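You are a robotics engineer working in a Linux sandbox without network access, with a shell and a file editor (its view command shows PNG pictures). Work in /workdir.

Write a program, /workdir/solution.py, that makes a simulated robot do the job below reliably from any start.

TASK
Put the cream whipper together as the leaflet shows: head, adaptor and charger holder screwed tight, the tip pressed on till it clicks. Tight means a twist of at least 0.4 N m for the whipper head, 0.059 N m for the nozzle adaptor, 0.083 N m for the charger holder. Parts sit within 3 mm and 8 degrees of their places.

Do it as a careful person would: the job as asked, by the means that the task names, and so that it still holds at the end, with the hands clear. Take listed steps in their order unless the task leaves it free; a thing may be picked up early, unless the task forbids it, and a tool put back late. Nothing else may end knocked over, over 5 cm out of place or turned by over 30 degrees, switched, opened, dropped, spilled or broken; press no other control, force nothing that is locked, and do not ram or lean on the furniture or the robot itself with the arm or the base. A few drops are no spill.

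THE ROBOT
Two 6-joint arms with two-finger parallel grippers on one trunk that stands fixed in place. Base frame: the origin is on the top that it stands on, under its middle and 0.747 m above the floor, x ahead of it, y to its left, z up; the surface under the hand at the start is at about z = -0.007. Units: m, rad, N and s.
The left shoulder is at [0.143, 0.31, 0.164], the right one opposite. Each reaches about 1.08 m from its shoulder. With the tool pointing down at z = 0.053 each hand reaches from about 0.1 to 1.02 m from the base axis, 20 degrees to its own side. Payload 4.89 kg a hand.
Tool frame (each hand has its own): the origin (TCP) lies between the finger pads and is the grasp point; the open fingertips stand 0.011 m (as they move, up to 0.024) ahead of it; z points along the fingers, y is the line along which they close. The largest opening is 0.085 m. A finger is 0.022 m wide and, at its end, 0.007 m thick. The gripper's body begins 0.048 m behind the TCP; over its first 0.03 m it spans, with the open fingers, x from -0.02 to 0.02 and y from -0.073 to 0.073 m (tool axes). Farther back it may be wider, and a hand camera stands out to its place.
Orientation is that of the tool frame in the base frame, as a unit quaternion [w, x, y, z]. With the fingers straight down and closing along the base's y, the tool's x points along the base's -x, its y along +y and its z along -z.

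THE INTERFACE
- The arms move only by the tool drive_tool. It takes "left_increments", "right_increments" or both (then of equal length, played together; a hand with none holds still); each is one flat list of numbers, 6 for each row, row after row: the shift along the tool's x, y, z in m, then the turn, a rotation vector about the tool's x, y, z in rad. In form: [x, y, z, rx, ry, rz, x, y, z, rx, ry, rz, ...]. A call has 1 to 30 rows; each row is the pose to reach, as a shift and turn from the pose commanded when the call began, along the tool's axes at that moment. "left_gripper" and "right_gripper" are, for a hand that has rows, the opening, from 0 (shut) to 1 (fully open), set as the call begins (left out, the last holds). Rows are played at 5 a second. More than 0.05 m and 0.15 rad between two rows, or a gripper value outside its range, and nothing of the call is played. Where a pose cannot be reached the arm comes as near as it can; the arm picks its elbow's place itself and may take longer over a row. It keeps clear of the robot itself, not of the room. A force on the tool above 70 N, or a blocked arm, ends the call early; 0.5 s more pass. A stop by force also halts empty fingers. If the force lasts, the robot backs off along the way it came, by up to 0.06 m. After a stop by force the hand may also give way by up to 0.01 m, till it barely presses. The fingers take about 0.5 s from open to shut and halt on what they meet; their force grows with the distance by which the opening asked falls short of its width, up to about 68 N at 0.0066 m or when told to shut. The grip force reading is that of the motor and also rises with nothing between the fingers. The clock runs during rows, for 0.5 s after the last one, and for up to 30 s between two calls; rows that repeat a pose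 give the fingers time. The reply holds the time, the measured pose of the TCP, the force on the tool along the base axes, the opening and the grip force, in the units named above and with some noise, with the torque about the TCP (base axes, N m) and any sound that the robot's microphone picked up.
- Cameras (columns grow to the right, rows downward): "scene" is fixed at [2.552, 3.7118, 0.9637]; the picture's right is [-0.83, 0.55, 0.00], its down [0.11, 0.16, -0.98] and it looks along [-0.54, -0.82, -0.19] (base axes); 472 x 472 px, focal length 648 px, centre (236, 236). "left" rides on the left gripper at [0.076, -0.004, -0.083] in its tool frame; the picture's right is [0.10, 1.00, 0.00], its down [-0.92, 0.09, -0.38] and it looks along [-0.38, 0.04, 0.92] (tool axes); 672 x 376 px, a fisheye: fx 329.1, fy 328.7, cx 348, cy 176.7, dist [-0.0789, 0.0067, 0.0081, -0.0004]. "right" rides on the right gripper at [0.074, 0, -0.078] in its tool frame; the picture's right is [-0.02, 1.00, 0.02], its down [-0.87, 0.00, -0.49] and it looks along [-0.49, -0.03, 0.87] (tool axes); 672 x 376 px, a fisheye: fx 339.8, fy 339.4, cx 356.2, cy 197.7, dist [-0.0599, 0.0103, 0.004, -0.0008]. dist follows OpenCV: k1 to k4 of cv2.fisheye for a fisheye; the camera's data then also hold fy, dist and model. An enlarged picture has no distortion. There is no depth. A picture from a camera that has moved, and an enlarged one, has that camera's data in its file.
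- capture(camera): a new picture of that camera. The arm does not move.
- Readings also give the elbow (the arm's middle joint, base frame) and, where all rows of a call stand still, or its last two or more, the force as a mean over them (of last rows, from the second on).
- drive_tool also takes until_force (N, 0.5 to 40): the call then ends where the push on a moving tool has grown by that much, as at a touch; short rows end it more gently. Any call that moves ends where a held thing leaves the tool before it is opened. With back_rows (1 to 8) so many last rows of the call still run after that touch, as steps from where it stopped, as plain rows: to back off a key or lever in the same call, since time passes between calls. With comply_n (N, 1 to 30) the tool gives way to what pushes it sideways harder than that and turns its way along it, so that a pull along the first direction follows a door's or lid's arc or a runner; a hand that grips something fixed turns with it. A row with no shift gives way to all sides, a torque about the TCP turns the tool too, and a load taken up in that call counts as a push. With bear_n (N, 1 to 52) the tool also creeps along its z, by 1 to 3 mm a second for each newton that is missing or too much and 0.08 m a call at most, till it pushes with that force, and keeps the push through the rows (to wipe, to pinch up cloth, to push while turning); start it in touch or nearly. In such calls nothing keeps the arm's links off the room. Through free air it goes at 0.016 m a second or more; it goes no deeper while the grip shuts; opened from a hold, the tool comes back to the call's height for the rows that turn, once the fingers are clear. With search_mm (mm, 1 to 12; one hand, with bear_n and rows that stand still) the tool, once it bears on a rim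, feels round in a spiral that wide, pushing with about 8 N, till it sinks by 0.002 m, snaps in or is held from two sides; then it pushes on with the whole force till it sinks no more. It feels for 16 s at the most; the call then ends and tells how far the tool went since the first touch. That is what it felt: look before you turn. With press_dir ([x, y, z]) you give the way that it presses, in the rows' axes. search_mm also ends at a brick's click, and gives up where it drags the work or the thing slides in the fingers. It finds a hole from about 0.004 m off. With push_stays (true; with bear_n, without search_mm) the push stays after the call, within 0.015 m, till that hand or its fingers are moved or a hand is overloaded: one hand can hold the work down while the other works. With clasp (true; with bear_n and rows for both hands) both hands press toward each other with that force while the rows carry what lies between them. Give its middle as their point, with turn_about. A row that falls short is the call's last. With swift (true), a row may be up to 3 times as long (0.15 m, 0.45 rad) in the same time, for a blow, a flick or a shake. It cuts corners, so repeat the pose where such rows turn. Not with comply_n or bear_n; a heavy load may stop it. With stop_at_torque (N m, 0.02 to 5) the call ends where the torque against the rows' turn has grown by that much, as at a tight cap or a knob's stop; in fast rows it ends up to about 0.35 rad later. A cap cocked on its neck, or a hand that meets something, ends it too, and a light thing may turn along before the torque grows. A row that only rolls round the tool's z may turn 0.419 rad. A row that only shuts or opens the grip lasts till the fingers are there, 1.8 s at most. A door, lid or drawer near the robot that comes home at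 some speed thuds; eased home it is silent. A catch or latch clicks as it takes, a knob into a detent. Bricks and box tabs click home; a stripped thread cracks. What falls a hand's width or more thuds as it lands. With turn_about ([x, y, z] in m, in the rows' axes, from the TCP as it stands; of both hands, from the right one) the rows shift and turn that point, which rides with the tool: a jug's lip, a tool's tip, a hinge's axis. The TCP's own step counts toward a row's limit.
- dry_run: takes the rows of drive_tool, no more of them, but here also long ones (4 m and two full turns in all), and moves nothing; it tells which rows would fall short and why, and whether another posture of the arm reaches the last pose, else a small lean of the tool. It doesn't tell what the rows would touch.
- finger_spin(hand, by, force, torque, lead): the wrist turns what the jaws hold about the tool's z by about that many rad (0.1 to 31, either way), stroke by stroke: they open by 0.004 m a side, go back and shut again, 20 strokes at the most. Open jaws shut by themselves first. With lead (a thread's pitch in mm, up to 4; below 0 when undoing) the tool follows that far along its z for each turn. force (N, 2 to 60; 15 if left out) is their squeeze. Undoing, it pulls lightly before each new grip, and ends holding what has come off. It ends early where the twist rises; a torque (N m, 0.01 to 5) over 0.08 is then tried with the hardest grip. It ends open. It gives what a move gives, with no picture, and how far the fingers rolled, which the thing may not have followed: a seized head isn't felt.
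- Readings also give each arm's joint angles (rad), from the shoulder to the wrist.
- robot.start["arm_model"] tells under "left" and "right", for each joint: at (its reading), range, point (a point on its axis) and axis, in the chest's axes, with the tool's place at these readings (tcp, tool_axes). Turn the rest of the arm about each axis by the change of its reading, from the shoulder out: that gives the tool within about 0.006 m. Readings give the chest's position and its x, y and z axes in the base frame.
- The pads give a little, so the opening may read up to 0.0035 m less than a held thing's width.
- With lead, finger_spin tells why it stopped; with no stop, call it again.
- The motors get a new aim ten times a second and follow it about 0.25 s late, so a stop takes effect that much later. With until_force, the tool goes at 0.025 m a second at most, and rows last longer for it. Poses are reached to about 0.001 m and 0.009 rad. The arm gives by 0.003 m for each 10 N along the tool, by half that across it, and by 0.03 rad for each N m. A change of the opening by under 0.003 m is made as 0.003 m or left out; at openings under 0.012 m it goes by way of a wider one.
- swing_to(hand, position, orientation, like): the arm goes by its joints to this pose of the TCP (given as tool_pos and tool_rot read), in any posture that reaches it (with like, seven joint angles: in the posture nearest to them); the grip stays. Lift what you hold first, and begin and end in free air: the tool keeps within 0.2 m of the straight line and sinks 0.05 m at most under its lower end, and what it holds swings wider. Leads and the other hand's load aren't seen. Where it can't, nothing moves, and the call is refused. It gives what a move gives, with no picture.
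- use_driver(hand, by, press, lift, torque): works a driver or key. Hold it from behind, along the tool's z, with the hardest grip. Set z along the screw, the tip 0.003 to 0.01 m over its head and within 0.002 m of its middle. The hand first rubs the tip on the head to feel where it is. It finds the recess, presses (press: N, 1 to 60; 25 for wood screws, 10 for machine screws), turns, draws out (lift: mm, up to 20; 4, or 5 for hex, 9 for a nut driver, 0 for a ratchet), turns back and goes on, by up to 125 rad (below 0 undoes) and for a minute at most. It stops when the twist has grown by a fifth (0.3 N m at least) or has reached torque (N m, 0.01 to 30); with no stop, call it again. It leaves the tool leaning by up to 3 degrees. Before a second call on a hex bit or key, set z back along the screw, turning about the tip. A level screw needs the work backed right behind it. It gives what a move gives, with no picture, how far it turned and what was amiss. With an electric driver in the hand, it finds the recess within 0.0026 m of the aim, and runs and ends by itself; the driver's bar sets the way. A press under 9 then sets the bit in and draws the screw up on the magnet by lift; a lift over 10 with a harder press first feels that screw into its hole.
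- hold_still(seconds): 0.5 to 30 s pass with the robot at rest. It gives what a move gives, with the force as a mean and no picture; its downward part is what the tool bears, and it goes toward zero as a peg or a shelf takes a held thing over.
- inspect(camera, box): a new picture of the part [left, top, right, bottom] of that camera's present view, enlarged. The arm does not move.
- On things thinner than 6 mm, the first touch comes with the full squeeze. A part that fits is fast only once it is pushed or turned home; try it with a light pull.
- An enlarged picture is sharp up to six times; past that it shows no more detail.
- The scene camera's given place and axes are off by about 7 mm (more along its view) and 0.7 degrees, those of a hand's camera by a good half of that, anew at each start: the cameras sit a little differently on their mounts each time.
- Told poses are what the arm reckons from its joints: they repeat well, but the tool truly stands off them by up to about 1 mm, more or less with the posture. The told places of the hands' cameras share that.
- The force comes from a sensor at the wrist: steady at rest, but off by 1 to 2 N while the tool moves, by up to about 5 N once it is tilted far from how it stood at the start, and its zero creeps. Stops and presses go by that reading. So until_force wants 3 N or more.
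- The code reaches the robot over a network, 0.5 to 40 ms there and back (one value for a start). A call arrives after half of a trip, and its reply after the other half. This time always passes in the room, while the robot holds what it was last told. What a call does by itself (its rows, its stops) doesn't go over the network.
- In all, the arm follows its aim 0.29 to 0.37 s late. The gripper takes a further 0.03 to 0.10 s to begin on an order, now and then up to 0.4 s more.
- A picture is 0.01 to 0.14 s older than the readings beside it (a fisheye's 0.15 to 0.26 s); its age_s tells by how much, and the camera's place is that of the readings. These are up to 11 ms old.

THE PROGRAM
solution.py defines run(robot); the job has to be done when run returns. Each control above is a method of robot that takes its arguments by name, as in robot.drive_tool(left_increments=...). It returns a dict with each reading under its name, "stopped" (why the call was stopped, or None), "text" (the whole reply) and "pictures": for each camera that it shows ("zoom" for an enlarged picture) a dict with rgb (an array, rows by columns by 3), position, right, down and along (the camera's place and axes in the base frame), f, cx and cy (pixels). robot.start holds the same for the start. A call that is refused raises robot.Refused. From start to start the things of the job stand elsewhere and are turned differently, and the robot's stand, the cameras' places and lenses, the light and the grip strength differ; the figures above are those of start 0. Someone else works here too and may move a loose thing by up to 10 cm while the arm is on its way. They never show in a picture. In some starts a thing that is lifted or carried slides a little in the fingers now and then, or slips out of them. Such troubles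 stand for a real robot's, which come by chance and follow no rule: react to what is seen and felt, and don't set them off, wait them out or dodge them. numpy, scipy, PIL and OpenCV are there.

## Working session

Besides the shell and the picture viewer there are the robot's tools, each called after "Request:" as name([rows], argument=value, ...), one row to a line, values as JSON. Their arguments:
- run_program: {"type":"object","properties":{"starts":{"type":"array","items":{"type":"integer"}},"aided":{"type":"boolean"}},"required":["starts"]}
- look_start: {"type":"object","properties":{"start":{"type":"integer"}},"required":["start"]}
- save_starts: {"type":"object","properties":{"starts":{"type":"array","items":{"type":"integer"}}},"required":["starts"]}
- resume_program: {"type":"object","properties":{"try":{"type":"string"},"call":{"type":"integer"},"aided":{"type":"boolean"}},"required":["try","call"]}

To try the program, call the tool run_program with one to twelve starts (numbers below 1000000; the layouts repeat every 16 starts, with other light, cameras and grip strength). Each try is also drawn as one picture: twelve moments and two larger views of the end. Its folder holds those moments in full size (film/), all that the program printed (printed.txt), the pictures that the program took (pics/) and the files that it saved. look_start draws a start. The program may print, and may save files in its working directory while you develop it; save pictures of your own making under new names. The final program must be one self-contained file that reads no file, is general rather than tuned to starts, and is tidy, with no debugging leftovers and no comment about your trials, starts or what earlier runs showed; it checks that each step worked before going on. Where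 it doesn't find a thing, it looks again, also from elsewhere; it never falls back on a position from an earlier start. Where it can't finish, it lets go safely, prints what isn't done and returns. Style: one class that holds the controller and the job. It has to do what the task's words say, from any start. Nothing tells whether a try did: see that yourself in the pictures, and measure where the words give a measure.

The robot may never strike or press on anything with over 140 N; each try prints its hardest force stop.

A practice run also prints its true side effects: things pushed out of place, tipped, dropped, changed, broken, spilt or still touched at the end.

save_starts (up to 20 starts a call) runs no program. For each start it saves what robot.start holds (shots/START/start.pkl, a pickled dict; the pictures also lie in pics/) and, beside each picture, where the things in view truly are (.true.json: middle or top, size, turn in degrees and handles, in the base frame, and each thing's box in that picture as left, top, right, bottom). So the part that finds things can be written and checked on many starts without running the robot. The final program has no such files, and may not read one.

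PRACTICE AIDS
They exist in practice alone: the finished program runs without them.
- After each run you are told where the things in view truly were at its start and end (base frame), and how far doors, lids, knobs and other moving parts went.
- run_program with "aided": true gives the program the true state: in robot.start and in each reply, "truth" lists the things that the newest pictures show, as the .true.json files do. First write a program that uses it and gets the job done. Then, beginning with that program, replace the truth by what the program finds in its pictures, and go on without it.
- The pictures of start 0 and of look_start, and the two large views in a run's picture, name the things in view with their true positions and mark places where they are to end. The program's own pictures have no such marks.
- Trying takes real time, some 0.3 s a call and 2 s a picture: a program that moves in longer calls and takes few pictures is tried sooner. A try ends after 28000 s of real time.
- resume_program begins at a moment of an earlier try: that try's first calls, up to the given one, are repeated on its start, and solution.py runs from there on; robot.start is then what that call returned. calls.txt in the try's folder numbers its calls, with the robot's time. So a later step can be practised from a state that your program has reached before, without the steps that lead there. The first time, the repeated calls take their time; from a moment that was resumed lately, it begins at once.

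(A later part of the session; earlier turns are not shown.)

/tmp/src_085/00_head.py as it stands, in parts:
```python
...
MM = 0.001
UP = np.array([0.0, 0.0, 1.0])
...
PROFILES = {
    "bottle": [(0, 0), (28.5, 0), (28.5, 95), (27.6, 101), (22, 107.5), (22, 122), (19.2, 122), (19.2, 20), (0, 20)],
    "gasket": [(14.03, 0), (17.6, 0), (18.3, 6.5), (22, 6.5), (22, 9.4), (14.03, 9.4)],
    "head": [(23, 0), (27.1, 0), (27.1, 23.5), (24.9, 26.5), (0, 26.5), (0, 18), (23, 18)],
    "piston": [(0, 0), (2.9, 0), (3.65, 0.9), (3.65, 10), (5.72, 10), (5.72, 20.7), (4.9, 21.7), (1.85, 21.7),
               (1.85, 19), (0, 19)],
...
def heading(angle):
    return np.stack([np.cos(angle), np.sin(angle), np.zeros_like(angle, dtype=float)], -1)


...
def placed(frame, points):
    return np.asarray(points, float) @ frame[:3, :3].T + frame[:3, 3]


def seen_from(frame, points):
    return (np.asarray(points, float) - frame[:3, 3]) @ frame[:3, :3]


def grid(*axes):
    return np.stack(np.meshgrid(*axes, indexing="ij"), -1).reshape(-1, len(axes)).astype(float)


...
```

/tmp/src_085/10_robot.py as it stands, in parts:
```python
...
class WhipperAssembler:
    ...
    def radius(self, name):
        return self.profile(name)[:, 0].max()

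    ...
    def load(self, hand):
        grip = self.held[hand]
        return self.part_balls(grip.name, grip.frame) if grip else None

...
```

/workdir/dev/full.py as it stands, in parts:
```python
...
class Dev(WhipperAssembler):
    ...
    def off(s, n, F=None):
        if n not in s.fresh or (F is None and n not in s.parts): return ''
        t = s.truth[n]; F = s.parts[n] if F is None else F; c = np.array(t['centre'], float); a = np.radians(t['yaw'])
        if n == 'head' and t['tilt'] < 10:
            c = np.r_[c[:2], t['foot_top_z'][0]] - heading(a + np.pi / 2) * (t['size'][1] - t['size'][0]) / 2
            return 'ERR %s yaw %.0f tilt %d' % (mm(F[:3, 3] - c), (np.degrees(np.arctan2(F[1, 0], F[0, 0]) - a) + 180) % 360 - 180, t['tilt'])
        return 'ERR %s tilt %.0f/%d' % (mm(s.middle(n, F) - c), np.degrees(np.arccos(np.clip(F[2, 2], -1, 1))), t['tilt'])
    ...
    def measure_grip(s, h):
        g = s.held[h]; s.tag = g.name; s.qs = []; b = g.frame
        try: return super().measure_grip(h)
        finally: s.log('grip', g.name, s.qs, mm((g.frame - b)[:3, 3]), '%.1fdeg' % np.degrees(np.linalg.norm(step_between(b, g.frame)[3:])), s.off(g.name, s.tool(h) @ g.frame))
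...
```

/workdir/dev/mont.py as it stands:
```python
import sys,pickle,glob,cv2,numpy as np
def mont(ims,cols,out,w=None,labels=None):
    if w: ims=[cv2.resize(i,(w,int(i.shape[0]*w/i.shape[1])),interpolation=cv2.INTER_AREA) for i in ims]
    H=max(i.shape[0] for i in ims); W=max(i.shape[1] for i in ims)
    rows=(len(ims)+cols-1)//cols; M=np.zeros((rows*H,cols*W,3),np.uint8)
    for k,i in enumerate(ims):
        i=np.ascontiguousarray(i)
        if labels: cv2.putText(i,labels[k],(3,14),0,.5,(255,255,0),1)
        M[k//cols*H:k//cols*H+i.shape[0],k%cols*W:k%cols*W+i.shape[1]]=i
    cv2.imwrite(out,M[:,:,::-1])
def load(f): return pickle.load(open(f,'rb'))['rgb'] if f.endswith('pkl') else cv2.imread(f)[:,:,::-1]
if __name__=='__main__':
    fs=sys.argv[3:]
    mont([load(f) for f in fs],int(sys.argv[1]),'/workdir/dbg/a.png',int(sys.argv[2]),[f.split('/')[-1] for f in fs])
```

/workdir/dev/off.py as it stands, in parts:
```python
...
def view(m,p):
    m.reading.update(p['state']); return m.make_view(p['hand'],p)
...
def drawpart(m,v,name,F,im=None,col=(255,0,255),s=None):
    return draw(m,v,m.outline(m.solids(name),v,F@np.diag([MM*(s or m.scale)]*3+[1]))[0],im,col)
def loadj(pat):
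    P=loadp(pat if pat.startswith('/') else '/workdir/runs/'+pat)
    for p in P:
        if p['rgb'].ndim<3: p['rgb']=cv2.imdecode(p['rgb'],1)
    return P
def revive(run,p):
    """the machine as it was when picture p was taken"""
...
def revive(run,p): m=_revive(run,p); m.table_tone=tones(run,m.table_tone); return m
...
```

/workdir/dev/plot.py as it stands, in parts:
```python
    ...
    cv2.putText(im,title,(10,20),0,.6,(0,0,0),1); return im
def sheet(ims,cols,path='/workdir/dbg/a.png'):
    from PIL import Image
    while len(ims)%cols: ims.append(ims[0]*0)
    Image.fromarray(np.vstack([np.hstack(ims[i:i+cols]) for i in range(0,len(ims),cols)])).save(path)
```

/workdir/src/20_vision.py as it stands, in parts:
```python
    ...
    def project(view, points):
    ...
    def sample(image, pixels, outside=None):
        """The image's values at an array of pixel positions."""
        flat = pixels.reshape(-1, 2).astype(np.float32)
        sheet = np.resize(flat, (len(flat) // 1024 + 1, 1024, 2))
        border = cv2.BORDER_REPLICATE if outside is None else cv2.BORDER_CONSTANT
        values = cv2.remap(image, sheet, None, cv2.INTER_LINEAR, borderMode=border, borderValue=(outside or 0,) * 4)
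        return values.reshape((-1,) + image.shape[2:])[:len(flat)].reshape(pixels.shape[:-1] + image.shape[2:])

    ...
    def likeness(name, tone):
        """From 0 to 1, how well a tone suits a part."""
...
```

```bash
cd /workdir && cat src/50_job.py; cat dev/bench.py dev/bench.sh dev/off.py dev/full.py dev/f.sh dev/fr.sh
```

```text
    # ------------------------------------------------------------------ the job

    def calibrate(self, hand):
        """Learns how a camera sits on its hand and how it shows the table; gives its views all round."""
        self.set_jaws(hand, OPEN)
        pads = [self.zoom(hand, placed(self.tool(hand), (0, y, -0.005)), 0.028) for y in (-0.046, 0.046)]
        self.mount[hand], _ = self.fit_mount(pads)
        views = self.look_round(hand, LOOKOUT * MIRROR[hand])
        tones = []
        for view in views:
            pixels = self.project(view, grid(np.arange(0.1, 0.4, 0.01), np.arange(-0.3, 0.3, 0.01), [self.table]))
            tones.append(self.sample(view.tone, pixels)[self.sample(view.clear.astype(np.float32), pixels, 0) > 0.9])
        self.table_tone[hand, True] = np.median(np.vstack(tones), 0)
        for view in views:
            self.balance(view)
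        below = np.r_[self.tool(hand)[:2, 3], self.table]
        patch = below + grid(*[np.linspace(-0.05, 0.05, 20)] * 2, [0])
        close, wide = (self.sample(view.tone, self.project(view, patch)) for view in (self.zoom(hand, below, 0.1), views[-1]))
        self.table_tone[hand, False] = np.median(close - wide, 0)
        return views

    def feel_table(self, views):
        """Finds the table's height with the fingertips, at a bare spot."""
        spots, room = self.free_spots(self.surroundings())
        room = np.minimum(room, self.on_map(ndimage.distance_transform_edt(self.bare_map(views) > 0.5) * CELL, spots))
        spots = spots[np.argsort(0.1 * np.linalg.norm(spots - (0.35, 0, 0), axis=1) - np.minimum(room, 0.06))[:20]]
        for spot, hand in itertools.product(spots, HANDS):
            q = self.solve(hand, pose(spot + UP * 0.045, -UP, heading(np.arange(12) * np.pi / 6)))
            free = self.clearance(hand, q, np.vstack([self.surroundings(), self.standing_by(OTHER[hand])]), 0.0) > 0.02
            if free.any():
                self.park(OTHER[hand])
                self.set_jaws(hand, 0)
                self.go(hand, min(q[free], key=lambda posture: np.abs(posture - self.joints(hand)).max()))
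                touched = self.touch(hand, 0.04)
                height = self.tool(hand)[2, 3] - self.fingertip(0.0) + TIP_GIVE
                self.withdraw(hand, UP * 0.05)
                if touched:
                    self.table = height
                    return
        raise RuntimeError("the table was not felt")

    def survey(self):
        """Finds the room's fixed things and all the parts."""
        for hand in HANDS:
            self.withdraw(hand, UP * max(LOOKOUT[2] - 0.01 - self.tool(hand)[2, 3], 0))
        for hand in sorted(HANDS, key=lambda hand: -self.tool(hand)[1, 3] * MIRROR[hand][1]):
            self.go(hand, pose(LOOKOUT * MIRROR[hand], -UP, (-1, 0, 0)))
        self.table_tone = {}
        views = [view for hand in HANDS for view in self.calibrate(hand)]
        self.find_table(views)
        self.find_wall(views, self.find_leaflet(views))
        self.rule_out(views, self.leaflet)
        self.parts = {}
        self.clutter = np.vstack([self.part_balls("bottle", pose(point)) for point in self.sightings("bottle", views)[:2]])
        self.feel_table(views)
        for name in ("gasket", "piston", "adaptor", "charger", "bottle", "holder", "tip", "head"):
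            if name == "bottle":
                self.clutter = self.clutter[:0]
            if self.find(name, views) or self.search(name):
                self.rule_out(views, self.part_balls(name, self.parts[name]))
            elif name in ("gasket", "bottle"):
                raise RuntimeError(f"the {name} is nowhere to be seen")
        self.find_clutter(views)

    def bring(self, name):
        """Takes a part to its seat, by way of another place or attitude if it can't be taken as it lies."""
        for _ in range(4):
            pick = self.choose_pick(self.worker, name, self.helping_arm())
            if pick is not None:
                self.steady()
                self.measure(self.top_part())
                self.take(self.worker, name, pick)
                return self.set_on(name)
            self.relocate(name)
        raise RuntimeError(f"no grip takes the {name} to its seat")

    def add(self, name):
        self.clicked = False
        self.arrange()
        self.locate(name)
        if not self.on_seat(name):
            self.bring(name)
        elif not self.steadied():
            self.steady()
            self.measure(self.top_part())
        self.fasten(name)

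    def recover(self):
        """After a mishap, puts back what is still carried and lifts the working hands clear."""
        self.rest()
        for hand, grip in self.held.items():
            if hand == self.helper and self.steadied():
                continue
            if grip and abs(self.width(hand) - grip.width) > 4 * MM:
                self.held[hand] = None
                self.note(grip.name, self.tool(hand) @ grip.frame)
                self.forget(grip.name)
            elif grip and grip.carried:
                self.lower(hand, -0.07)
                self.go(hand, shifted(grip.pick, UP * 0.04))
                self.touch(hand, 0.04, 0.02)
                self.release(hand)
                self.forget(grip.name)
            elif grip:
                self.release(hand)
            if self.clearance(hand, self.joints(hand), self.surroundings())[0] < 0.03 and self.tool(hand)[2, 3] < 0.3:
                self.withdraw(hand, UP * 0.06)

    def start_afresh(self, name):
        """After repeated setbacks, doubts where a part was seen and thinks again about how to hold the bottle."""
        self.let_go()
        self.locate("bottle")
        if name in self.parts and not self.on_seat(name):
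            self.forget(name)
            del self.last_seen[name]
        self.locate(name)
        self.choose_site()

    def persist(self, step, *arguments):
        """Tries a step until it has worked, each time a little differently; tells whether it did."""
        for attempt in range(ATTEMPTS):
            self.variety = min(0.06 * attempt, 0.5)
            try:
                if attempt:
                    self.recover()
                if attempt % 4 == 3 and arguments:
                    self.start_afresh(*arguments)
                step(*arguments)
                return True
            except Exception as error:
                self.report(error)
        return False

    @staticmethod
    def report(error):
        print(f"Setback: {error}")

    def clear_away(self):
        self.recover()
        self.let_go()
        for hand in HANDS:
            self.park(hand)

    def assemble(self):
        if self.persist(self.survey):
            all(self.persist(self.add, name) for name in PARTS[1:])
        self.persist(self.clear_away)
        missing = [name for name in PARTS if name not in self.fitted]
        print(f"Not done: {', '.join(missing)} not fitted." if missing else "The whipper is put together.")


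def run(robot):
    WhipperAssembler(robot).assemble()
"""bench.py PART_OF_2 names OUT : recognise / sight / grip on all saved pictures"""
exec(open('/workdir/dev/off.py').read())
import re
half,names,out=int(sys.argv[1]),sys.argv[2].split(','),sys.argv[3]
if len(sys.argv)>4: exec(open(sys.argv[4]).read())
R=[]
runs=sorted(os.path.basename(d) for pat in os.environ.get('RUNS','067 085').split() for d in glob.glob(f'/workdir/runs/{pat}_start*'))
for run in runs[half::2]:
    m=None
    for n in names:
        fs=sorted(glob.glob(f'/workdir/runs/{run}/p*_examine_{n}.pkl')); L=open(f'/workdir/runs/{run}/log.txt').read()
        ex={int(a):np.array(b.split(),float)*MM for a,b in re.findall(r'#(\d+) examine '+n+r' \(([^)]*)\) \w+ \[\d',L)}
        def at(p):
            global m
            if m is None: m=revive(run,p)
            m.__dict__.update(p['me']); m.table_tone=tones(run,m.table_tone); return p['truth'].get(n)
        def err(F,t): 
            if t is None: return np.nan
            return np.linalg.norm(m.middle(n,F)-t['centre'])*1e3
        k=0
        for a,b in zip(fs,fs[1:]):
            c=int(os.path.basename(b)[1:5])
            if c not in ex or k>=7: continue
            k+=1; P=loadj(a)+loadj(b); t=at(P[1]); Vs=[view(m,p) for p in P]; F,q,s=m.recognise(n,Vs,ex[c])
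            flip=0
            if abs(F[2,2])<.3 and n not in('head',):
                G=F@motion(UP*m.length(n),(np.pi,0,0)); flip=max(m.refine(n,Vs,shifted(G,G[:3,2]*d))[1] for d in (-.002,0,.002))/max(m.refine(n,Vs,F)[1],1e-3)
            R.append(dict(kind='ex',n=n,run=run,c=c,q=q,err=err(F,t),flip=flip,there=t is not None and np.linalg.norm((ex[c]-t['centre'])[:2])<.025,F=F,t=t,s=s))
        for f in sorted(glob.glob(f'/workdir/runs/{run}/p*_sight_{n}.pkl'))[:4]:
            p=loadj(f)[0]; t=at(p); F,q,_=m.refine(n,[view(m,p)],m.parts[n])
            R.append(dict(kind='sight',n=n,run=run,c=p['calls'],q=q,err=err(F,t),there=err(m.parts[n],t)<16,moved=np.linalg.norm((F-m.parts[n])[:3,3])*1e3,F=F,t=t))
        for f in sorted(glob.glob(f'/workdir/runs/{run}/p*_measure_grip_{n}.pkl'))[:6]:
            p=loadj(f)[0]; t=at(p); v=view(m,p); m.zoom_on=lambda *a:v; h=p['hand']; qs=[]; fp=type(m).fit_part
            m.fit_part=lambda *a,**k:(lambda r:(qs.append(r[1]),r)[1])(fp(m,*a,**k))
            try: m.measure_grip(h)
            except RuntimeError: pass
            del m.fit_part
            if qs: F=v.tool@m.held[h].frame; R.append(dict(kind='grip',n=n,run=run,c=p['calls'],q=qs[0],qs=qs,err=err(F,t),there=True,F=F,t=t))
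pickle.dump(R,open(f'/tmp/{out}{half}.pkl','wb'))
#!/bin/bash
cd /workdir/dev; export OMP_NUM_THREADS=1 OPENBLAS_NUM_THREADS=1
if [ "$1" != "-" ]; then python3 bench.py 0 "$@" & python3 bench.py 1 "$@"; wait; fi
python3 - $2 <<'P'
import pickle,sys,numpy as np
R=sum((pickle.load(open(f'/tmp/{sys.argv[1]}{i}.pkl','rb')) for i in (0,1)),[])
for n in dict.fromkeys(r['n'] for r in R):
    for kind in ('ex','sight','grip'):
        T=[r for r in R if r['n']==n and r['kind']==kind and r['there']]; N=[r for r in R if r['n']==n and r['kind']==kind and not r['there']]
        def top(L,k,s,c=3): return ' '.join('%.2f(%s@%d)'%(r[k],r['run'].split('start')[1],r['c']) for r in sorted(L,key=lambda r:s*np.nan_to_num(r[k]))[:c])
        if T: print(n,kind,len(T),'q med %.2f'%np.median([r['q'] for r in T]),'low',top(T,'q',1),'| err med %.1f'%np.nanmedian([r['err'] for r in T]),top(T,'err',-1),*(['| flip med %.2f'%np.median([r['flip'] for r in T]),top(T,'flip',-1)] if kind=='ex' else []),*(['| false',top(N,'q',-1)] if N else []))
P
"""offline harness"""
import glob,pickle,time,sys
exec(''.join(open(f).read() for f in sorted(glob.glob('/workdir/src/[0-9]*.py'))))
from mont import mont
np.set_printoptions(precision=4,suppress=True,linewidth=170)
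def loadp(pat): return [pickle.load(open(f,'rb')) for f in sorted(glob.glob(pat))]
def machine(start):
    return WhipperAssembler(SimpleNamespace(start=pickle.load(open(f'/workdir/shots/{start}/start.pkl','rb'))))
def view(m,p):
    m.reading.update(p['state']); return m.make_view(p['hand'],p)
def draw(m,v,pts,im=None,col=(255,0,255)):
    im=np.ascontiguousarray(v.lens['rgb'][...,:3]).copy() if im is None else im
    for u in m.project(v,pts):
        if np.all(abs(u)<3000): cv2.circle(im,tuple(int(x) for x in np.round(u*8)),10,col,-1,cv2.LINE_AA,3)
    return im
def drawpart(m,v,name,F,im=None,col=(255,0,255),s=None):
    return draw(m,v,m.outline(m.solids(name),v,F@np.diag([MM*(s or m.scale)]*3+[1]))[0],im,col)
def loadj(pat):
    P=loadp(pat if pat.startswith('/') else '/workdir/runs/'+pat)
    for p in P:
        if p['rgb'].ndim<3: p['rgb']=cv2.imdecode(p['rgb'],1)
    return P
def revive(run,p):
    """the machine as it was when picture p was taken"""
    import re
    m=machine(0); fs=sorted(glob.glob(f'/workdir/runs/{run}/state*.pkl'),key=lambda f:int(re.findall(r'state(\d+)',f)[0]))
    if fs: d=pickle.load(open(fs[0],'rb')); d['edge_distance']=d['edge_distance'].astype(float); m.__dict__.update(d)
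    m.__dict__.update(p['me']); m.reading.update(p['state'])
    for h in HANDS:
        for f in sorted(glob.glob(f'/workdir/runs/{run}/p*calibrate*.pkl')):
            c=pickle.load(open(f,'rb'))
            if c['hand']==h and 'dist' in c:
                r=dict(m.reading); m.reading.update(c['state']); m.told_mount[h]=np.linalg.inv(m.tool(h))@pose(c['position'],c['along'],c['right']); m.lens[h]={k:c[k] for k in ('f','fy','cx','cy','dist')}; m.reading=r; break
    return m
def restore(run,call):
    """the machine at a saved state"""
    p=loadp(f'/workdir/runs/{run}/p0006*')[0] if glob.glob(f'/workdir/runs/{run}/p0006*') else loadp(sorted(glob.glob(f'/workdir/runs/{run}/p0*'))[0])[0]
    m=revive(run,p); d=pickle.load(open(f'/workdir/runs/{run}/state{call}.pkl','rb')); d['edge_distance']=d['edge_distance'].astype(float)
    m.reading.update(d.pop('reading0')); m.__dict__.update(d); return m
import os
def tones(run,old):
    """old runs: a stand-in for the enlarged pictures' table tone"""
    if not old or isinstance(next(iter(old)),tuple): return old
    f=f'/tmp/T{run}.pkl'
    if not os.path.exists(f):
        mix=np.array([[1,0,1/3],[-1,-1,1/3],[0,1,1/3]],np.float32); T={h:[] for h in HANDS}
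        for g in sorted(glob.glob(f'/workdir/runs/{run}/p*examine*')+glob.glob(f'/workdir/runs/{run}/p*sight*')):
            p=loadj(g)[0]; T[p['hand']].append(np.median((np.log(p['rgb'][::8,::8].astype(np.float32)+12)@mix).reshape(-1,3),0))
        pickle.dump({h:np.median(t,0) for h,t in T.items() if t},open(f,'wb'))
    Z=pickle.load(open(f,'rb')); new={(h,True):t for h,t in old.items()}
    new.update({(h,False):np.float32(np.r_[Z.get(h,t)[:2],t[2]]) for h,t in old.items()}); return new
_revive,_restore=revive,restore
def revive(run,p): m=_revive(run,p); m.table_tone=tones(run,m.table_tone); return m
def restore(run,c): m=_restore(run,c); m.table_tone=tones(run,m.table_tone); return m


import pickle, time, traceback, re
np.set_printoptions(precision=4, suppress=True, linewidth=200)
def mm(v): return '(' + ' '.join('%.1f' % (x * 1e3) for x in np.ravel(v)) + ')'
class Dev(WhipperAssembler):
    n = 0; calls = 0; SAVE = True; LIMIT = 6000
    def __init__(s, robot):
        s.truth = {}; s.fresh = set(); s.t0 = time.time(); s.tag = ''; s.heed(robot.start); super().__init__(robot)
    def heed(s, r):
        if r.get('truth'):
            s.fresh = {t['name'].split()[-1] for t in r['truth']}
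            for t in r['truth']: s.truth[t['name'].split()[-1]] = t
    def log(s, *a):
        with open('log.txt', 'a') as f: print('#%d' % s.calls, *a, file=f)
    def call(s, control, **k):
        r = super().call(control, **k); s.heed(r); s.calls += 1
        if time.time() - s.t0 > s.LIMIT: print('TIME OUT'); raise SystemExit
        extra = [re.sub(r'; the commanded pose.*', '', l) for l in r['text'].split('\n') if not l.startswith(('left_', 'right_', 'time_s', 'chest', 'head pan', 'left joints', 'right joints')) and 'of its own' not in l and l]
        opts = {a: (round(b, 3) if isinstance(b, float) else b) for a, b in k.items() if 'increments' not in a and a not in ('press_dir', 'turn_about', 'hand') and not ('gripper' in a and b > 0)}
        h = k.get('hand') or ('left' if 'left_increments' in k else 'right' if 'right_increments' in k else None)
        g = s.reading
        if h and (extra or opts): s.log('   .', h[0].upper(), opts, extra, mm(g[h + '_tool_pos']), 'F', g[h + '_force'], 'M', g[h + '_ft_torque'], 'w', g[h + '_grip_width'])
        if control in ('capture', 'inspect') and s.SAVE:
            h = k['camera']; p = r['pictures']['zoom' if control == 'inspect' else h]
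            who = [f.name for f in traceback.extract_stack() if f.name in ('calibrate', 'search', 'examine', 'sight', 'measure', 'measure_grip')]
            p = dict(p, rgb=cv2.imencode('.jpg', p['rgb'][..., :3], [cv2.IMWRITE_JPEG_QUALITY, 97])[1], hand=h, state={k: v for k, v in g.items() if k not in ('pictures', 'text', 'truth')}, truth=dict(s.truth), me=s.state(small=True), calls=s.calls)
            pickle.dump(p, open(f'p{s.calls:04d}_{who[-1] if who else "x"}_{s.tag}.pkl', 'wb'))
        return r
    KEYS = ('parts', 'last_seen', 'fitted', 'scale', 'table', 'walls', 'mount', 'table_tone', 'held', 'worker', 'helper', 'hold', 'site', 'truth', 'calls', 'leaflet', 'clutter', 'edge_distance')
    def state(s, small=False):
        d = {k: getattr(s, k) for k in s.KEYS[:-3 if small else None]}
        if not small: d['edge_distance'] = d['edge_distance'].astype(np.float16); d['reading0'] = {k: v for k, v in s.reading.items() if k not in ('pictures', 'text', 'truth')}
        return d
    def report(s, e):
        tb = traceback.extract_tb(e.__traceback__)
        s.log('!! SETBACK', repr(e), '<'.join(f.name for f in tb[::-1] if 'super()' not in (f.line or '')))
        pickle.dump(s.state(), open(f'state{s.calls}.pkl', 'wb'))
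        if not isinstance(e, RuntimeError): traceback.print_exc(); s.bug = True
    bug = False
    def recover(s):
        if s.bug: raise SystemExit
        super().recover()
    def off(s, n, F=None):
        if n not in s.fresh or (F is None and n not in s.parts): return ''
        t = s.truth[n]; F = s.parts[n] if F is None else F; c = np.array(t['centre'], float); a = np.radians(t['yaw'])
        if n == 'head' and t['tilt'] < 10:
            c = np.r_[c[:2], t['foot_top_z'][0]] - heading(a + np.pi / 2) * (t['size'][1] - t['size'][0]) / 2
            return 'ERR %s yaw %.0f tilt %d' % (mm(F[:3, 3] - c), (np.degrees(np.arctan2(F[1, 0], F[0, 0]) - a) + 180) % 360 - 180, t['tilt'])
        return 'ERR %s tilt %.0f/%d' % (mm(s.middle(n, F) - c), np.degrees(np.arccos(np.clip(F[2, 2], -1, 1))), t['tilt'])
    def fit_part(s, views, name, *a, **k):
        r = super().fit_part(views, name, *a, **k); s.qs.append(round(float(r[1]), 2)); return r
    qs = []
    def examine(s, n, p, *a):
        s.tag = n; s.qs = []; r = super().examine(n, p, *a); s.log('examine', n, mm(p), r > 0, s.qs, s.off(n), 'scale %.3f' % s.scale if n == 'gasket' else ''); return r
    def sight(s, h, n):
        s.tag = n; s.qs = []; b = s.parts[n]
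        try: super().sight(h, n)
        finally: s.log('sight', h, n, s.qs, mm((s.parts[n] - b)[:3, 3]) if n in s.parts else '', s.off(n))
    def measure(s, n):
        s.tag = n; s.qs = []; b = s.parts[n]
        try: super().measure(n)
        finally: s.log('measure', n, s.qs, mm((s.parts[n] - b)[:3, 3]) if n in s.parts else '', s.off(n))
    def measure_grip(s, h):
        g = s.held[h]; s.tag = g.name; s.qs = []; b = g.frame
        try: return super().measure_grip(h)
        finally: s.log('grip', g.name, s.qs, mm((g.frame - b)[:3, 3]), '%.1fdeg' % np.degrees(np.linalg.norm(step_between(b, g.frame)[3:])), s.off(g.name, s.tool(h) @ g.frame))
    def feel_table(s, v):
        super().feel_table(v); t = s.truth.get('bottle'); s.log('table', mm(s.table), t and (t['foot_top_z'], 'scale %.3f' % (t['size'][2] / .122)))
    def choose_site(s):
        t = time.time(); r = super().choose_site(); s.log('SITE', r, s.helper, r and (mm(s.site), mm(s.parts['bottle'][:3, 3]), s.hold.round(2)), '%.0fs' % (time.time() - t)); return r
    def take(s, h, n, pick):
        s.log('TAKE', h, n, 'lean %.0f' % (np.degrees(np.arccos(-pick[2, 2].clip(-1, 1))) * np.sign(pick[2, 0] + 1e-6)), 'to axis %.0f' % np.degrees(np.arccos(np.clip(-pick[:3, 2] @ s.parts[n][:3, 2], -1, 1)))); super().take(h, n, pick)
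    def relocate(s, n, spots=None):
        s.log('RELOCATE', n); super().relocate(n, spots)
    def foot_above(s, h, stage):
        r = super().foot_above(h, stage)
        if stage < 2: s.log('foot', s.held[h].name, mm((s.tool(h) @ s.held[h].frame)[:3, 3] - s.seat(s.held[h].name, 1)))
        return r
    def twist(s, h): r = super().twist(h); s.tw.append(r); return r
    tw = []
    def tighten(s, n):
        s.tw = []; r = super().tighten(n); s.log('TWIST', n, '%.2f' % r, s.tw); return r
    def work_free(s, n):
        s.tw = []; log = s.log; s.log = lambda *a: None
        try: super().work_free(n)
        finally: s.log = log; s.log('WORKED', len(s.tw), 'grip', s.reading[s.helper + '_finger_force'], s.tw[:14], s.tw[-14:])
    def fasten(s, n):
        try: super().fasten(n)
        finally:
            if 'truth' in s.robot.start and 'bottle' in s.parts: s.tag = n; s.zoom(s.helper, s.parts['bottle'][:3, 3] + UP * .165 * s.scale, .06)
            if n in s.parts: s.log('HOME', n, mm(s.parts[n][2, 3] - s.seat(n, 2)[2]), s.off(n))
    def persist(s, step, *a):
        r = super().persist(step, *a); s.log('=====', step.__name__, *a, r, 'sim %.0fs real %.0fs' % (s.reading['time_s'], time.time() - s.t0))
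        pickle.dump(s.state(), open(f'state{s.calls}.pkl', 'wb')); return r
def run(robot):
    try: Dev(robot).assemble()
    except SystemExit: pass
#!/bin/bash
cd /workdir/dev; ./mk.sh ../src/[0-5]*.py full.py "$@"; python3 -m py_compile ../solution.py; python3 -m pyflakes ../solution.py 2>/dev/null
#!/bin/bash
# fr.sh RUN CALL files : build with the program's state of that run at (or just before) that call; files define exp(s)
cd /workdir/dev; python3 - "$1" "$2" <<'P' > /tmp/state.py
import sys,glob,re,pickle,base64,zlib
from types import SimpleNamespace
run,call=sys.argv[1],int(sys.argv[2])
S=sorted((int(re.findall(r'state(\d+)',f)[0]),f) for f in glob.glob(f'/workdir/runs/{run}/state*.pkl')); S=[x for x in S if x[0]<=call]
d=pickle.load(open(S[-1][1],'rb'))
P=sorted((int(re.findall(r'/p(\d+)_',f)[0]),f) for f in glob.glob(f'/workdir/runs/{run}/p0*.pkl')); P=[x for x in P if S[-1][0]<x[0]<=call]
if P: d.update(pickle.load(open(P[-1][1],'rb'))['me'])
d['calls']=call
print("STATE=%r"%base64.b64encode(zlib.compress(pickle.dumps(d))).decode())
print('''
def run(robot):
    import base64, zlib
    Dev.SAVE = False; s = Dev(robot); n = s.calls; Dev.SAVE = True; t = s.truth
    s.__dict__.update(pickle.loads(zlib.decompress(base64.b64decode(STATE)))); s.calls += n; s.truth.update(t); s.edge_distance = s.edge_distance.astype(float)
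    try: exp(s)
    except SystemExit: pass
''')
P
shift; shift; ./f.sh /tmp/state.py "$@"
```

```bash
cd /workdir/dev && python3 - <<'P'
s=open('bench.py').read()
s=s.replace("            try: m.measure_grip(h)\n","            g=m.held[h]\n            if g is not None and not hasattr(g,'squash'): g.span=2*m.radius(n); g.squash=g.width/g.span if n=='gasket' else 1.0\n            try: m.measure_grip(h)\n")
open('bench.py','w').write(s)
P
time ./bench.sh holder,tip A
```

```text
holder ex 37 q med 0.32 low 0.24(100@192) 0.25(108@681) 0.26(107@91) | err med 0.9 2.45(169@93) 1.66(173@492) 1.55(174@123) | flip med 0.83 1.02(103@90) 0.96(108@91) 0.93(169@93) | false 0.17(167@107) 0.17(172@116) 0.17(172@109)
holder sight 26 q med 0.25 low 0.19(160@555) 0.20(100@517) 0.20(170@577) | err med 0.9 3.24(170@577) 2.84(102@400) 2.65(167@564)
holder grip 42 q med 0.32 low 0.17(175@409) 0.17(161@500) 0.20(171@573) | err med 1.2 4.30(102@408) 3.42(160@723) 3.36(167@620)
tip ex 40 q med 0.46 low 0.24(163@603) 0.26(169@602) 0.28(173@664) | err med 0.8 2.41(173@728) 2.14(173@797) 1.81(173@639) | flip med 0.52 0.81(174@130) 0.70(110@96) 0.68(161@123) | false 0.26(108@1082) 0.24(175@621) 0.22(170@139)
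tip sight 28 q med 0.44 low 0.35(163@614) 0.36(175@547) 0.36(169@686) | err med 0.9 3.69(173@676) 2.31(163@581) 2.15(173@643)
tip grip 50 q med 0.35 low 0.15(175@554) 0.16(175@528) 0.21(174@636) | err med 0.9 2.66(175@528) 2.47(173@683) 1.98(173@650)
real	1m34.754s
user	2m59.617s
sys	0m1.179s
```

```bash
cd /workdir/dev && cat > /tmp/v1.py <<'P'
exec(open('/workdir/dev/off.py').read())
import sys
R=sum((pickle.load(open(f'/tmp/{sys.argv[1]}{i}.pkl','rb')) for i in (0,1)),[])
T=sorted([r for r in R if r['n']=='holder' and r['kind']=='ex' and r['there']],key=lambda r:-r['flip'])
ims=[]
for r in T[:4]:
    fs=sorted(glob.glob(f"/workdir/runs/{r['run']}/p*_examine_holder.pkl")); i=[int(os.path.basename(f)[1:5]) for f in fs].index(r['c'])
    P=loadj(fs[i-1])+loadj(fs[i]); m=revive(r['run'],P[1])
    for p in P:
        v=view(m,p); ims.append(drawpart(m,v,'holder',r['F']))
        ims.append(np.repeat((m.likeness('holder',v.tone)*255).astype(np.uint8)[...,None],3,2))
    print(r['run'],r['c'],r['q'],r['flip'])
mont(ims,4,420) if False else None
import cv2
rows=[np.hstack([cv2.resize(i,(440,440),interpolation=cv2.INTER_AREA) for i in ims[k:k+4]]) for k in range(0,len(ims),4)]
cv2.imwrite('/workdir/dbg/a.png',np.vstack(rows)[...,::-1])
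P
python3 /tmp/v1.py A 2>&1 | tail -8; PYTHONPATH=. python3 /tmp/v1.py A
```

```text
Traceback (most recent call last):
  File "/tmp/v1.py", line 1, in <module>
    exec(open('/workdir/dev/off.py').read())
    ~~~~^^^^^^^^^^^^^^^^^^^^^^^^^^^^^^^^^^^^
  File "<string>", line 4, in <module>
ModuleNotFoundError: No module named 'mont'Traceback (most recent call last):
  File "/tmp/v1.py", line 1, in <module>
    exec(open('/workdir/dev/off.py').read())
    ~~~~^^^^^^^^^^^^^^^^^^^^^^^^^^^^^^^^^^^^
  File "<string>", line 3, in <module>
  File "<string>", line 5, in <module>
ModuleNotFoundError: No module named 'cv2'
```

View /workdir/dbg/a.png

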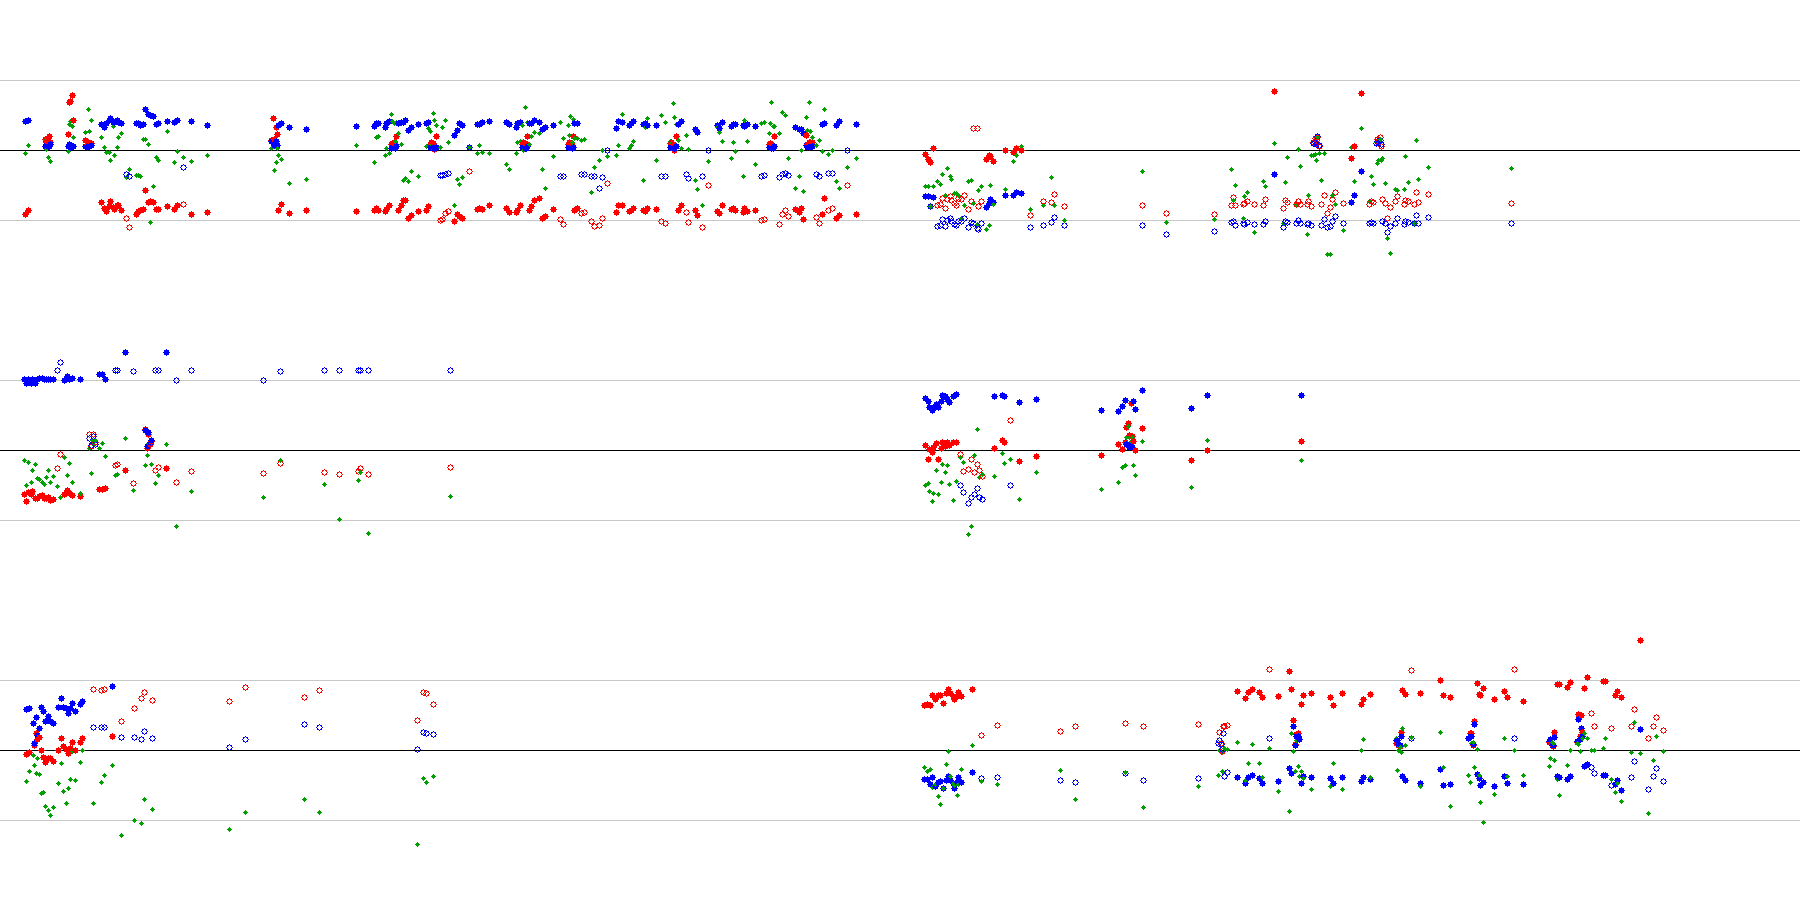

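```bash
cd /workdir/dev && cp /tmp/v1.py v1.py && python3 v1.py A
```

```text
067_start103 90 0.45630650793804006 1.017653164637653
067_start108 91 0.4085183970751314 0.9564568513321499
085_start169 93 0.29015973336384837 0.9340577963378067
067_start108 681 0.24902678072385806 0.8950470261488298
```

View /workdir/dbg/a.png

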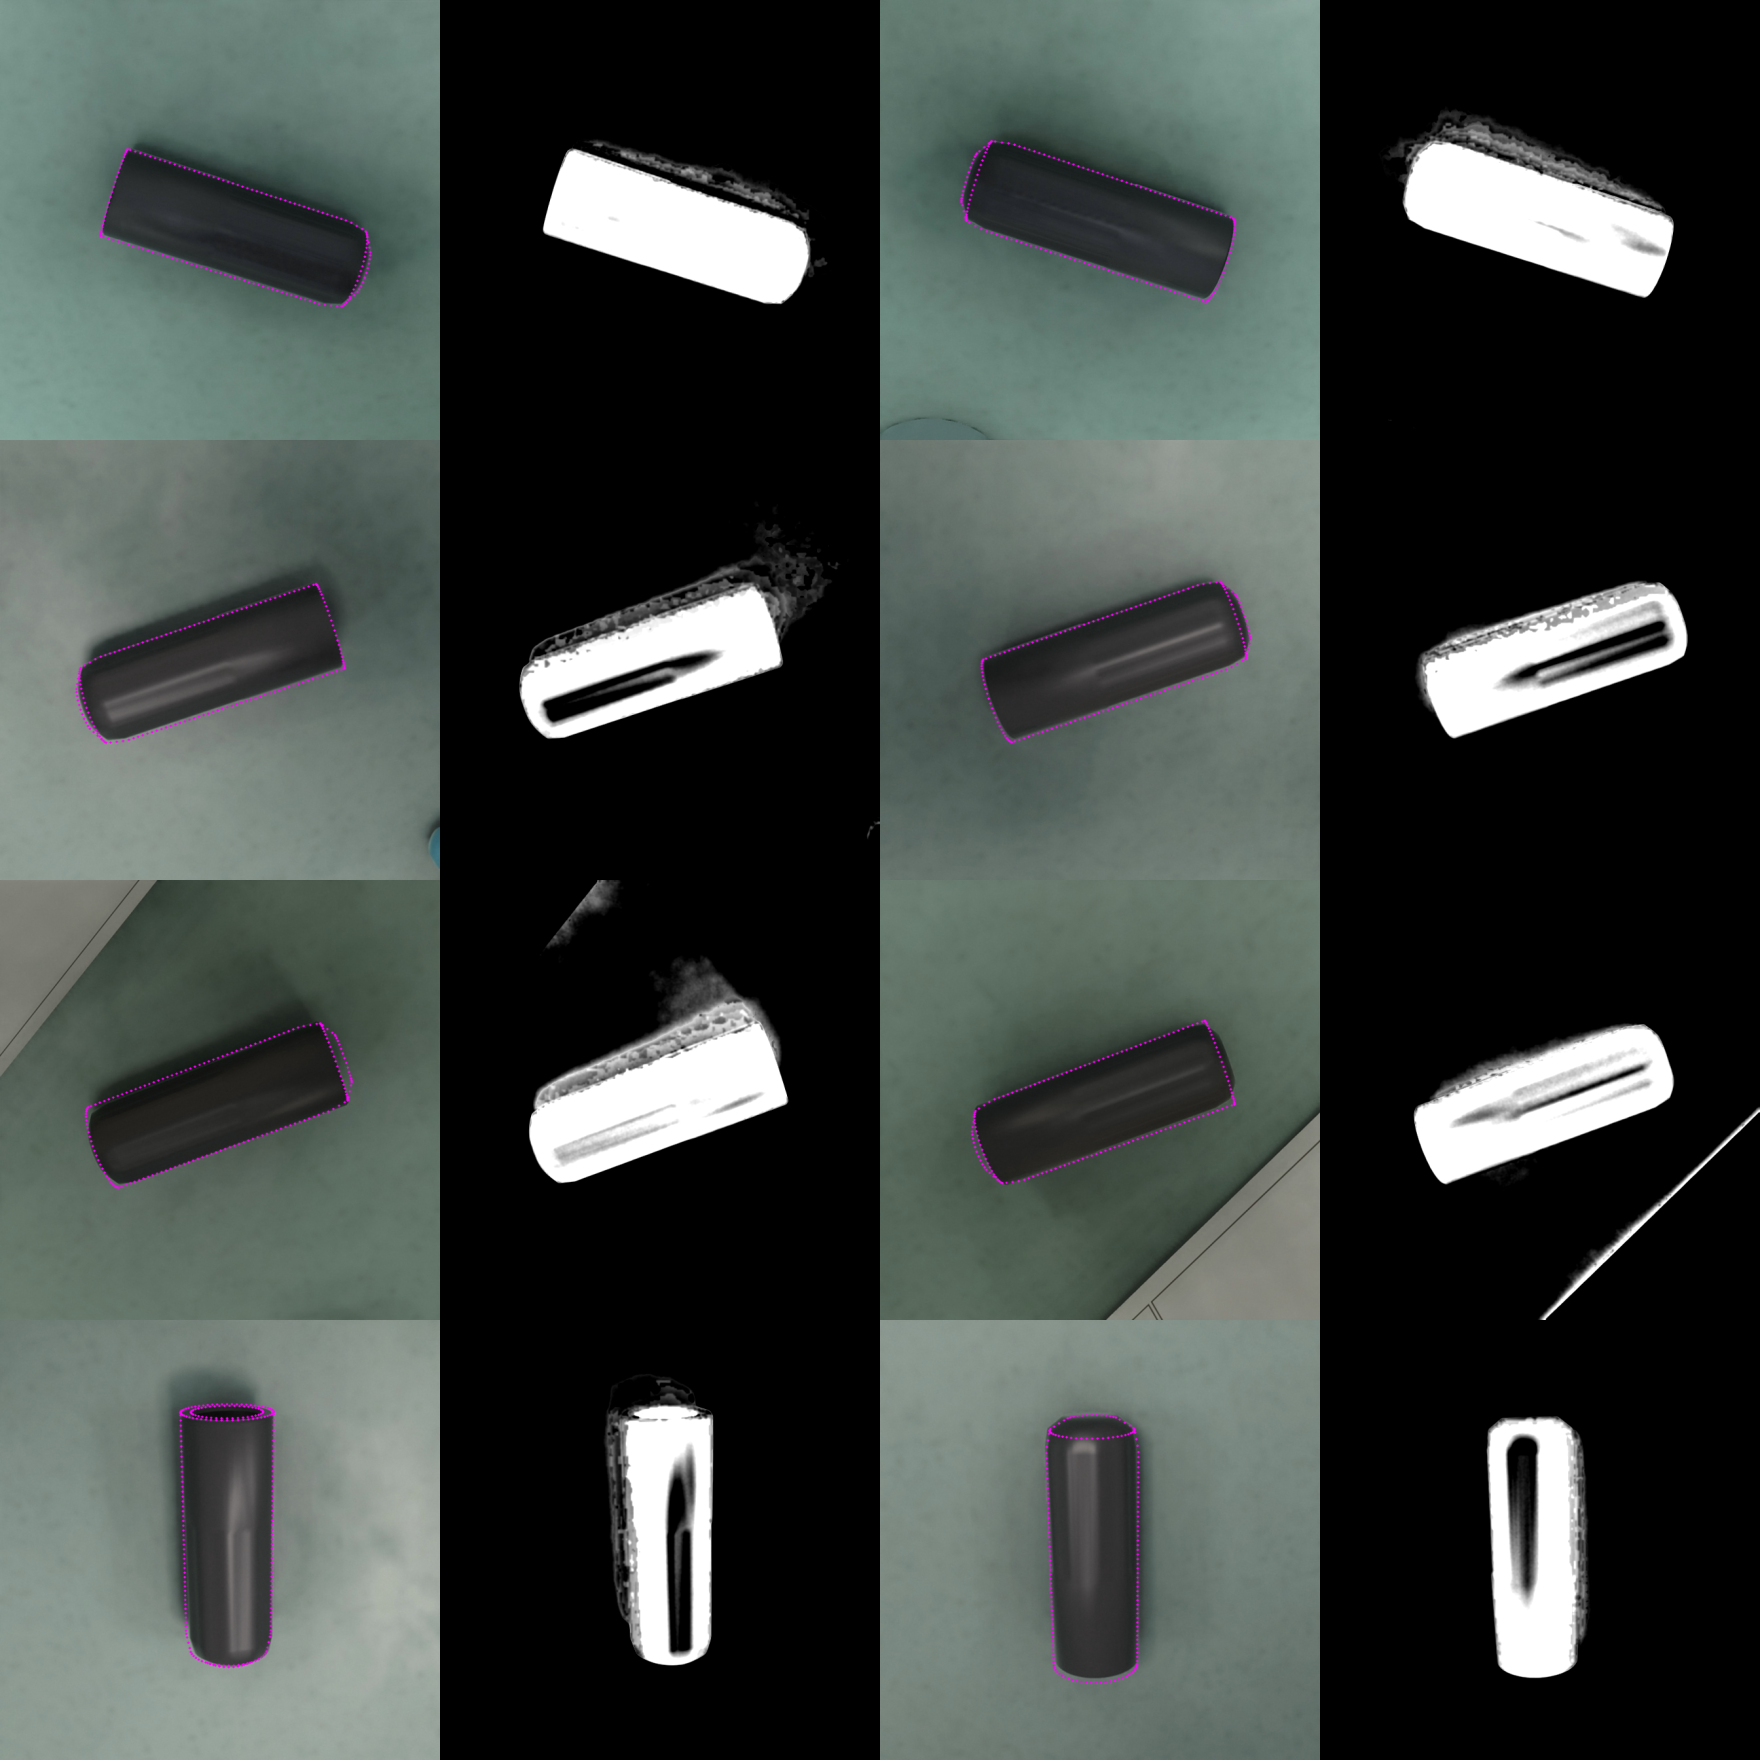

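```bash
cd /workdir/dev && cat > v2.py <<'P'
exec(open('/workdir/dev/off.py').read())
R=sum((pickle.load(open(f'/tmp/A{i}.pkl','rb')) for i in (0,1)),[])
T=sorted([r for r in R if r['n']=='holder' and r['kind']=='ex' and r['there'] and r['flip']<.87],key=lambda r:-r['q'])[:14]
ims=[]
for r in T:
    fs=sorted(glob.glob(f"/workdir/runs/{r['run']}/p*_examine_holder.pkl")); i=[int(os.path.basename(f)[1:5]) for f in fs].index(r['c'])
    P=loadj(fs[i-1])+loadj(fs[i]); m=revive(r['run'],P[1]); F=r['F']
    for p in P:
        v=view(m,p); e=seen_from(F,v.camera[:3,3])/MM/m.scale; b=np.arctan2(e[1],e[0]); d=np.hypot(*e[:2])
        side=heading(b+np.pi/2)
        G=grid(np.arange(-16,16,.1),np.arange(-6,78,.1))
        pts=placed(F,(G[:,:1]*side+G[:,1:]*UP+heading(b)*12.35**2/d*0)*MM*m.scale)
        im=m.sample(p['rgb'][...,:3].astype(np.float32),m.project(v,pts)).reshape(320,840,3)
        im=np.clip(im*1.6,0,255).astype(np.uint8).copy()
        for s in (1,-1):
            pr=np.array(PROFILES['holder'][:6]); cv2.polylines(im,[np.round(np.c_[pr[:,1]*10+60,160+s*pr[:,0]*10]).astype(np.int32)],False,(255,0,255),1)
        ims.append((e[2],im)); cv2.putText(im,'%.0f %.0f'%(e[2],d),(300,160),0,1,(255,255,0),2)
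ims=[i for _,i in sorted(ims,key=lambda a:-a[0])]; ims=ims[:8]+ims[-4:]
cv2.imwrite('/workdir/dbg/a.png',np.vstack([np.hstack(ims[k:k+2]) for k in range(0,len(ims),2)])[...,::-1])
P
python3 v2.py
```

```text
(no output)
```

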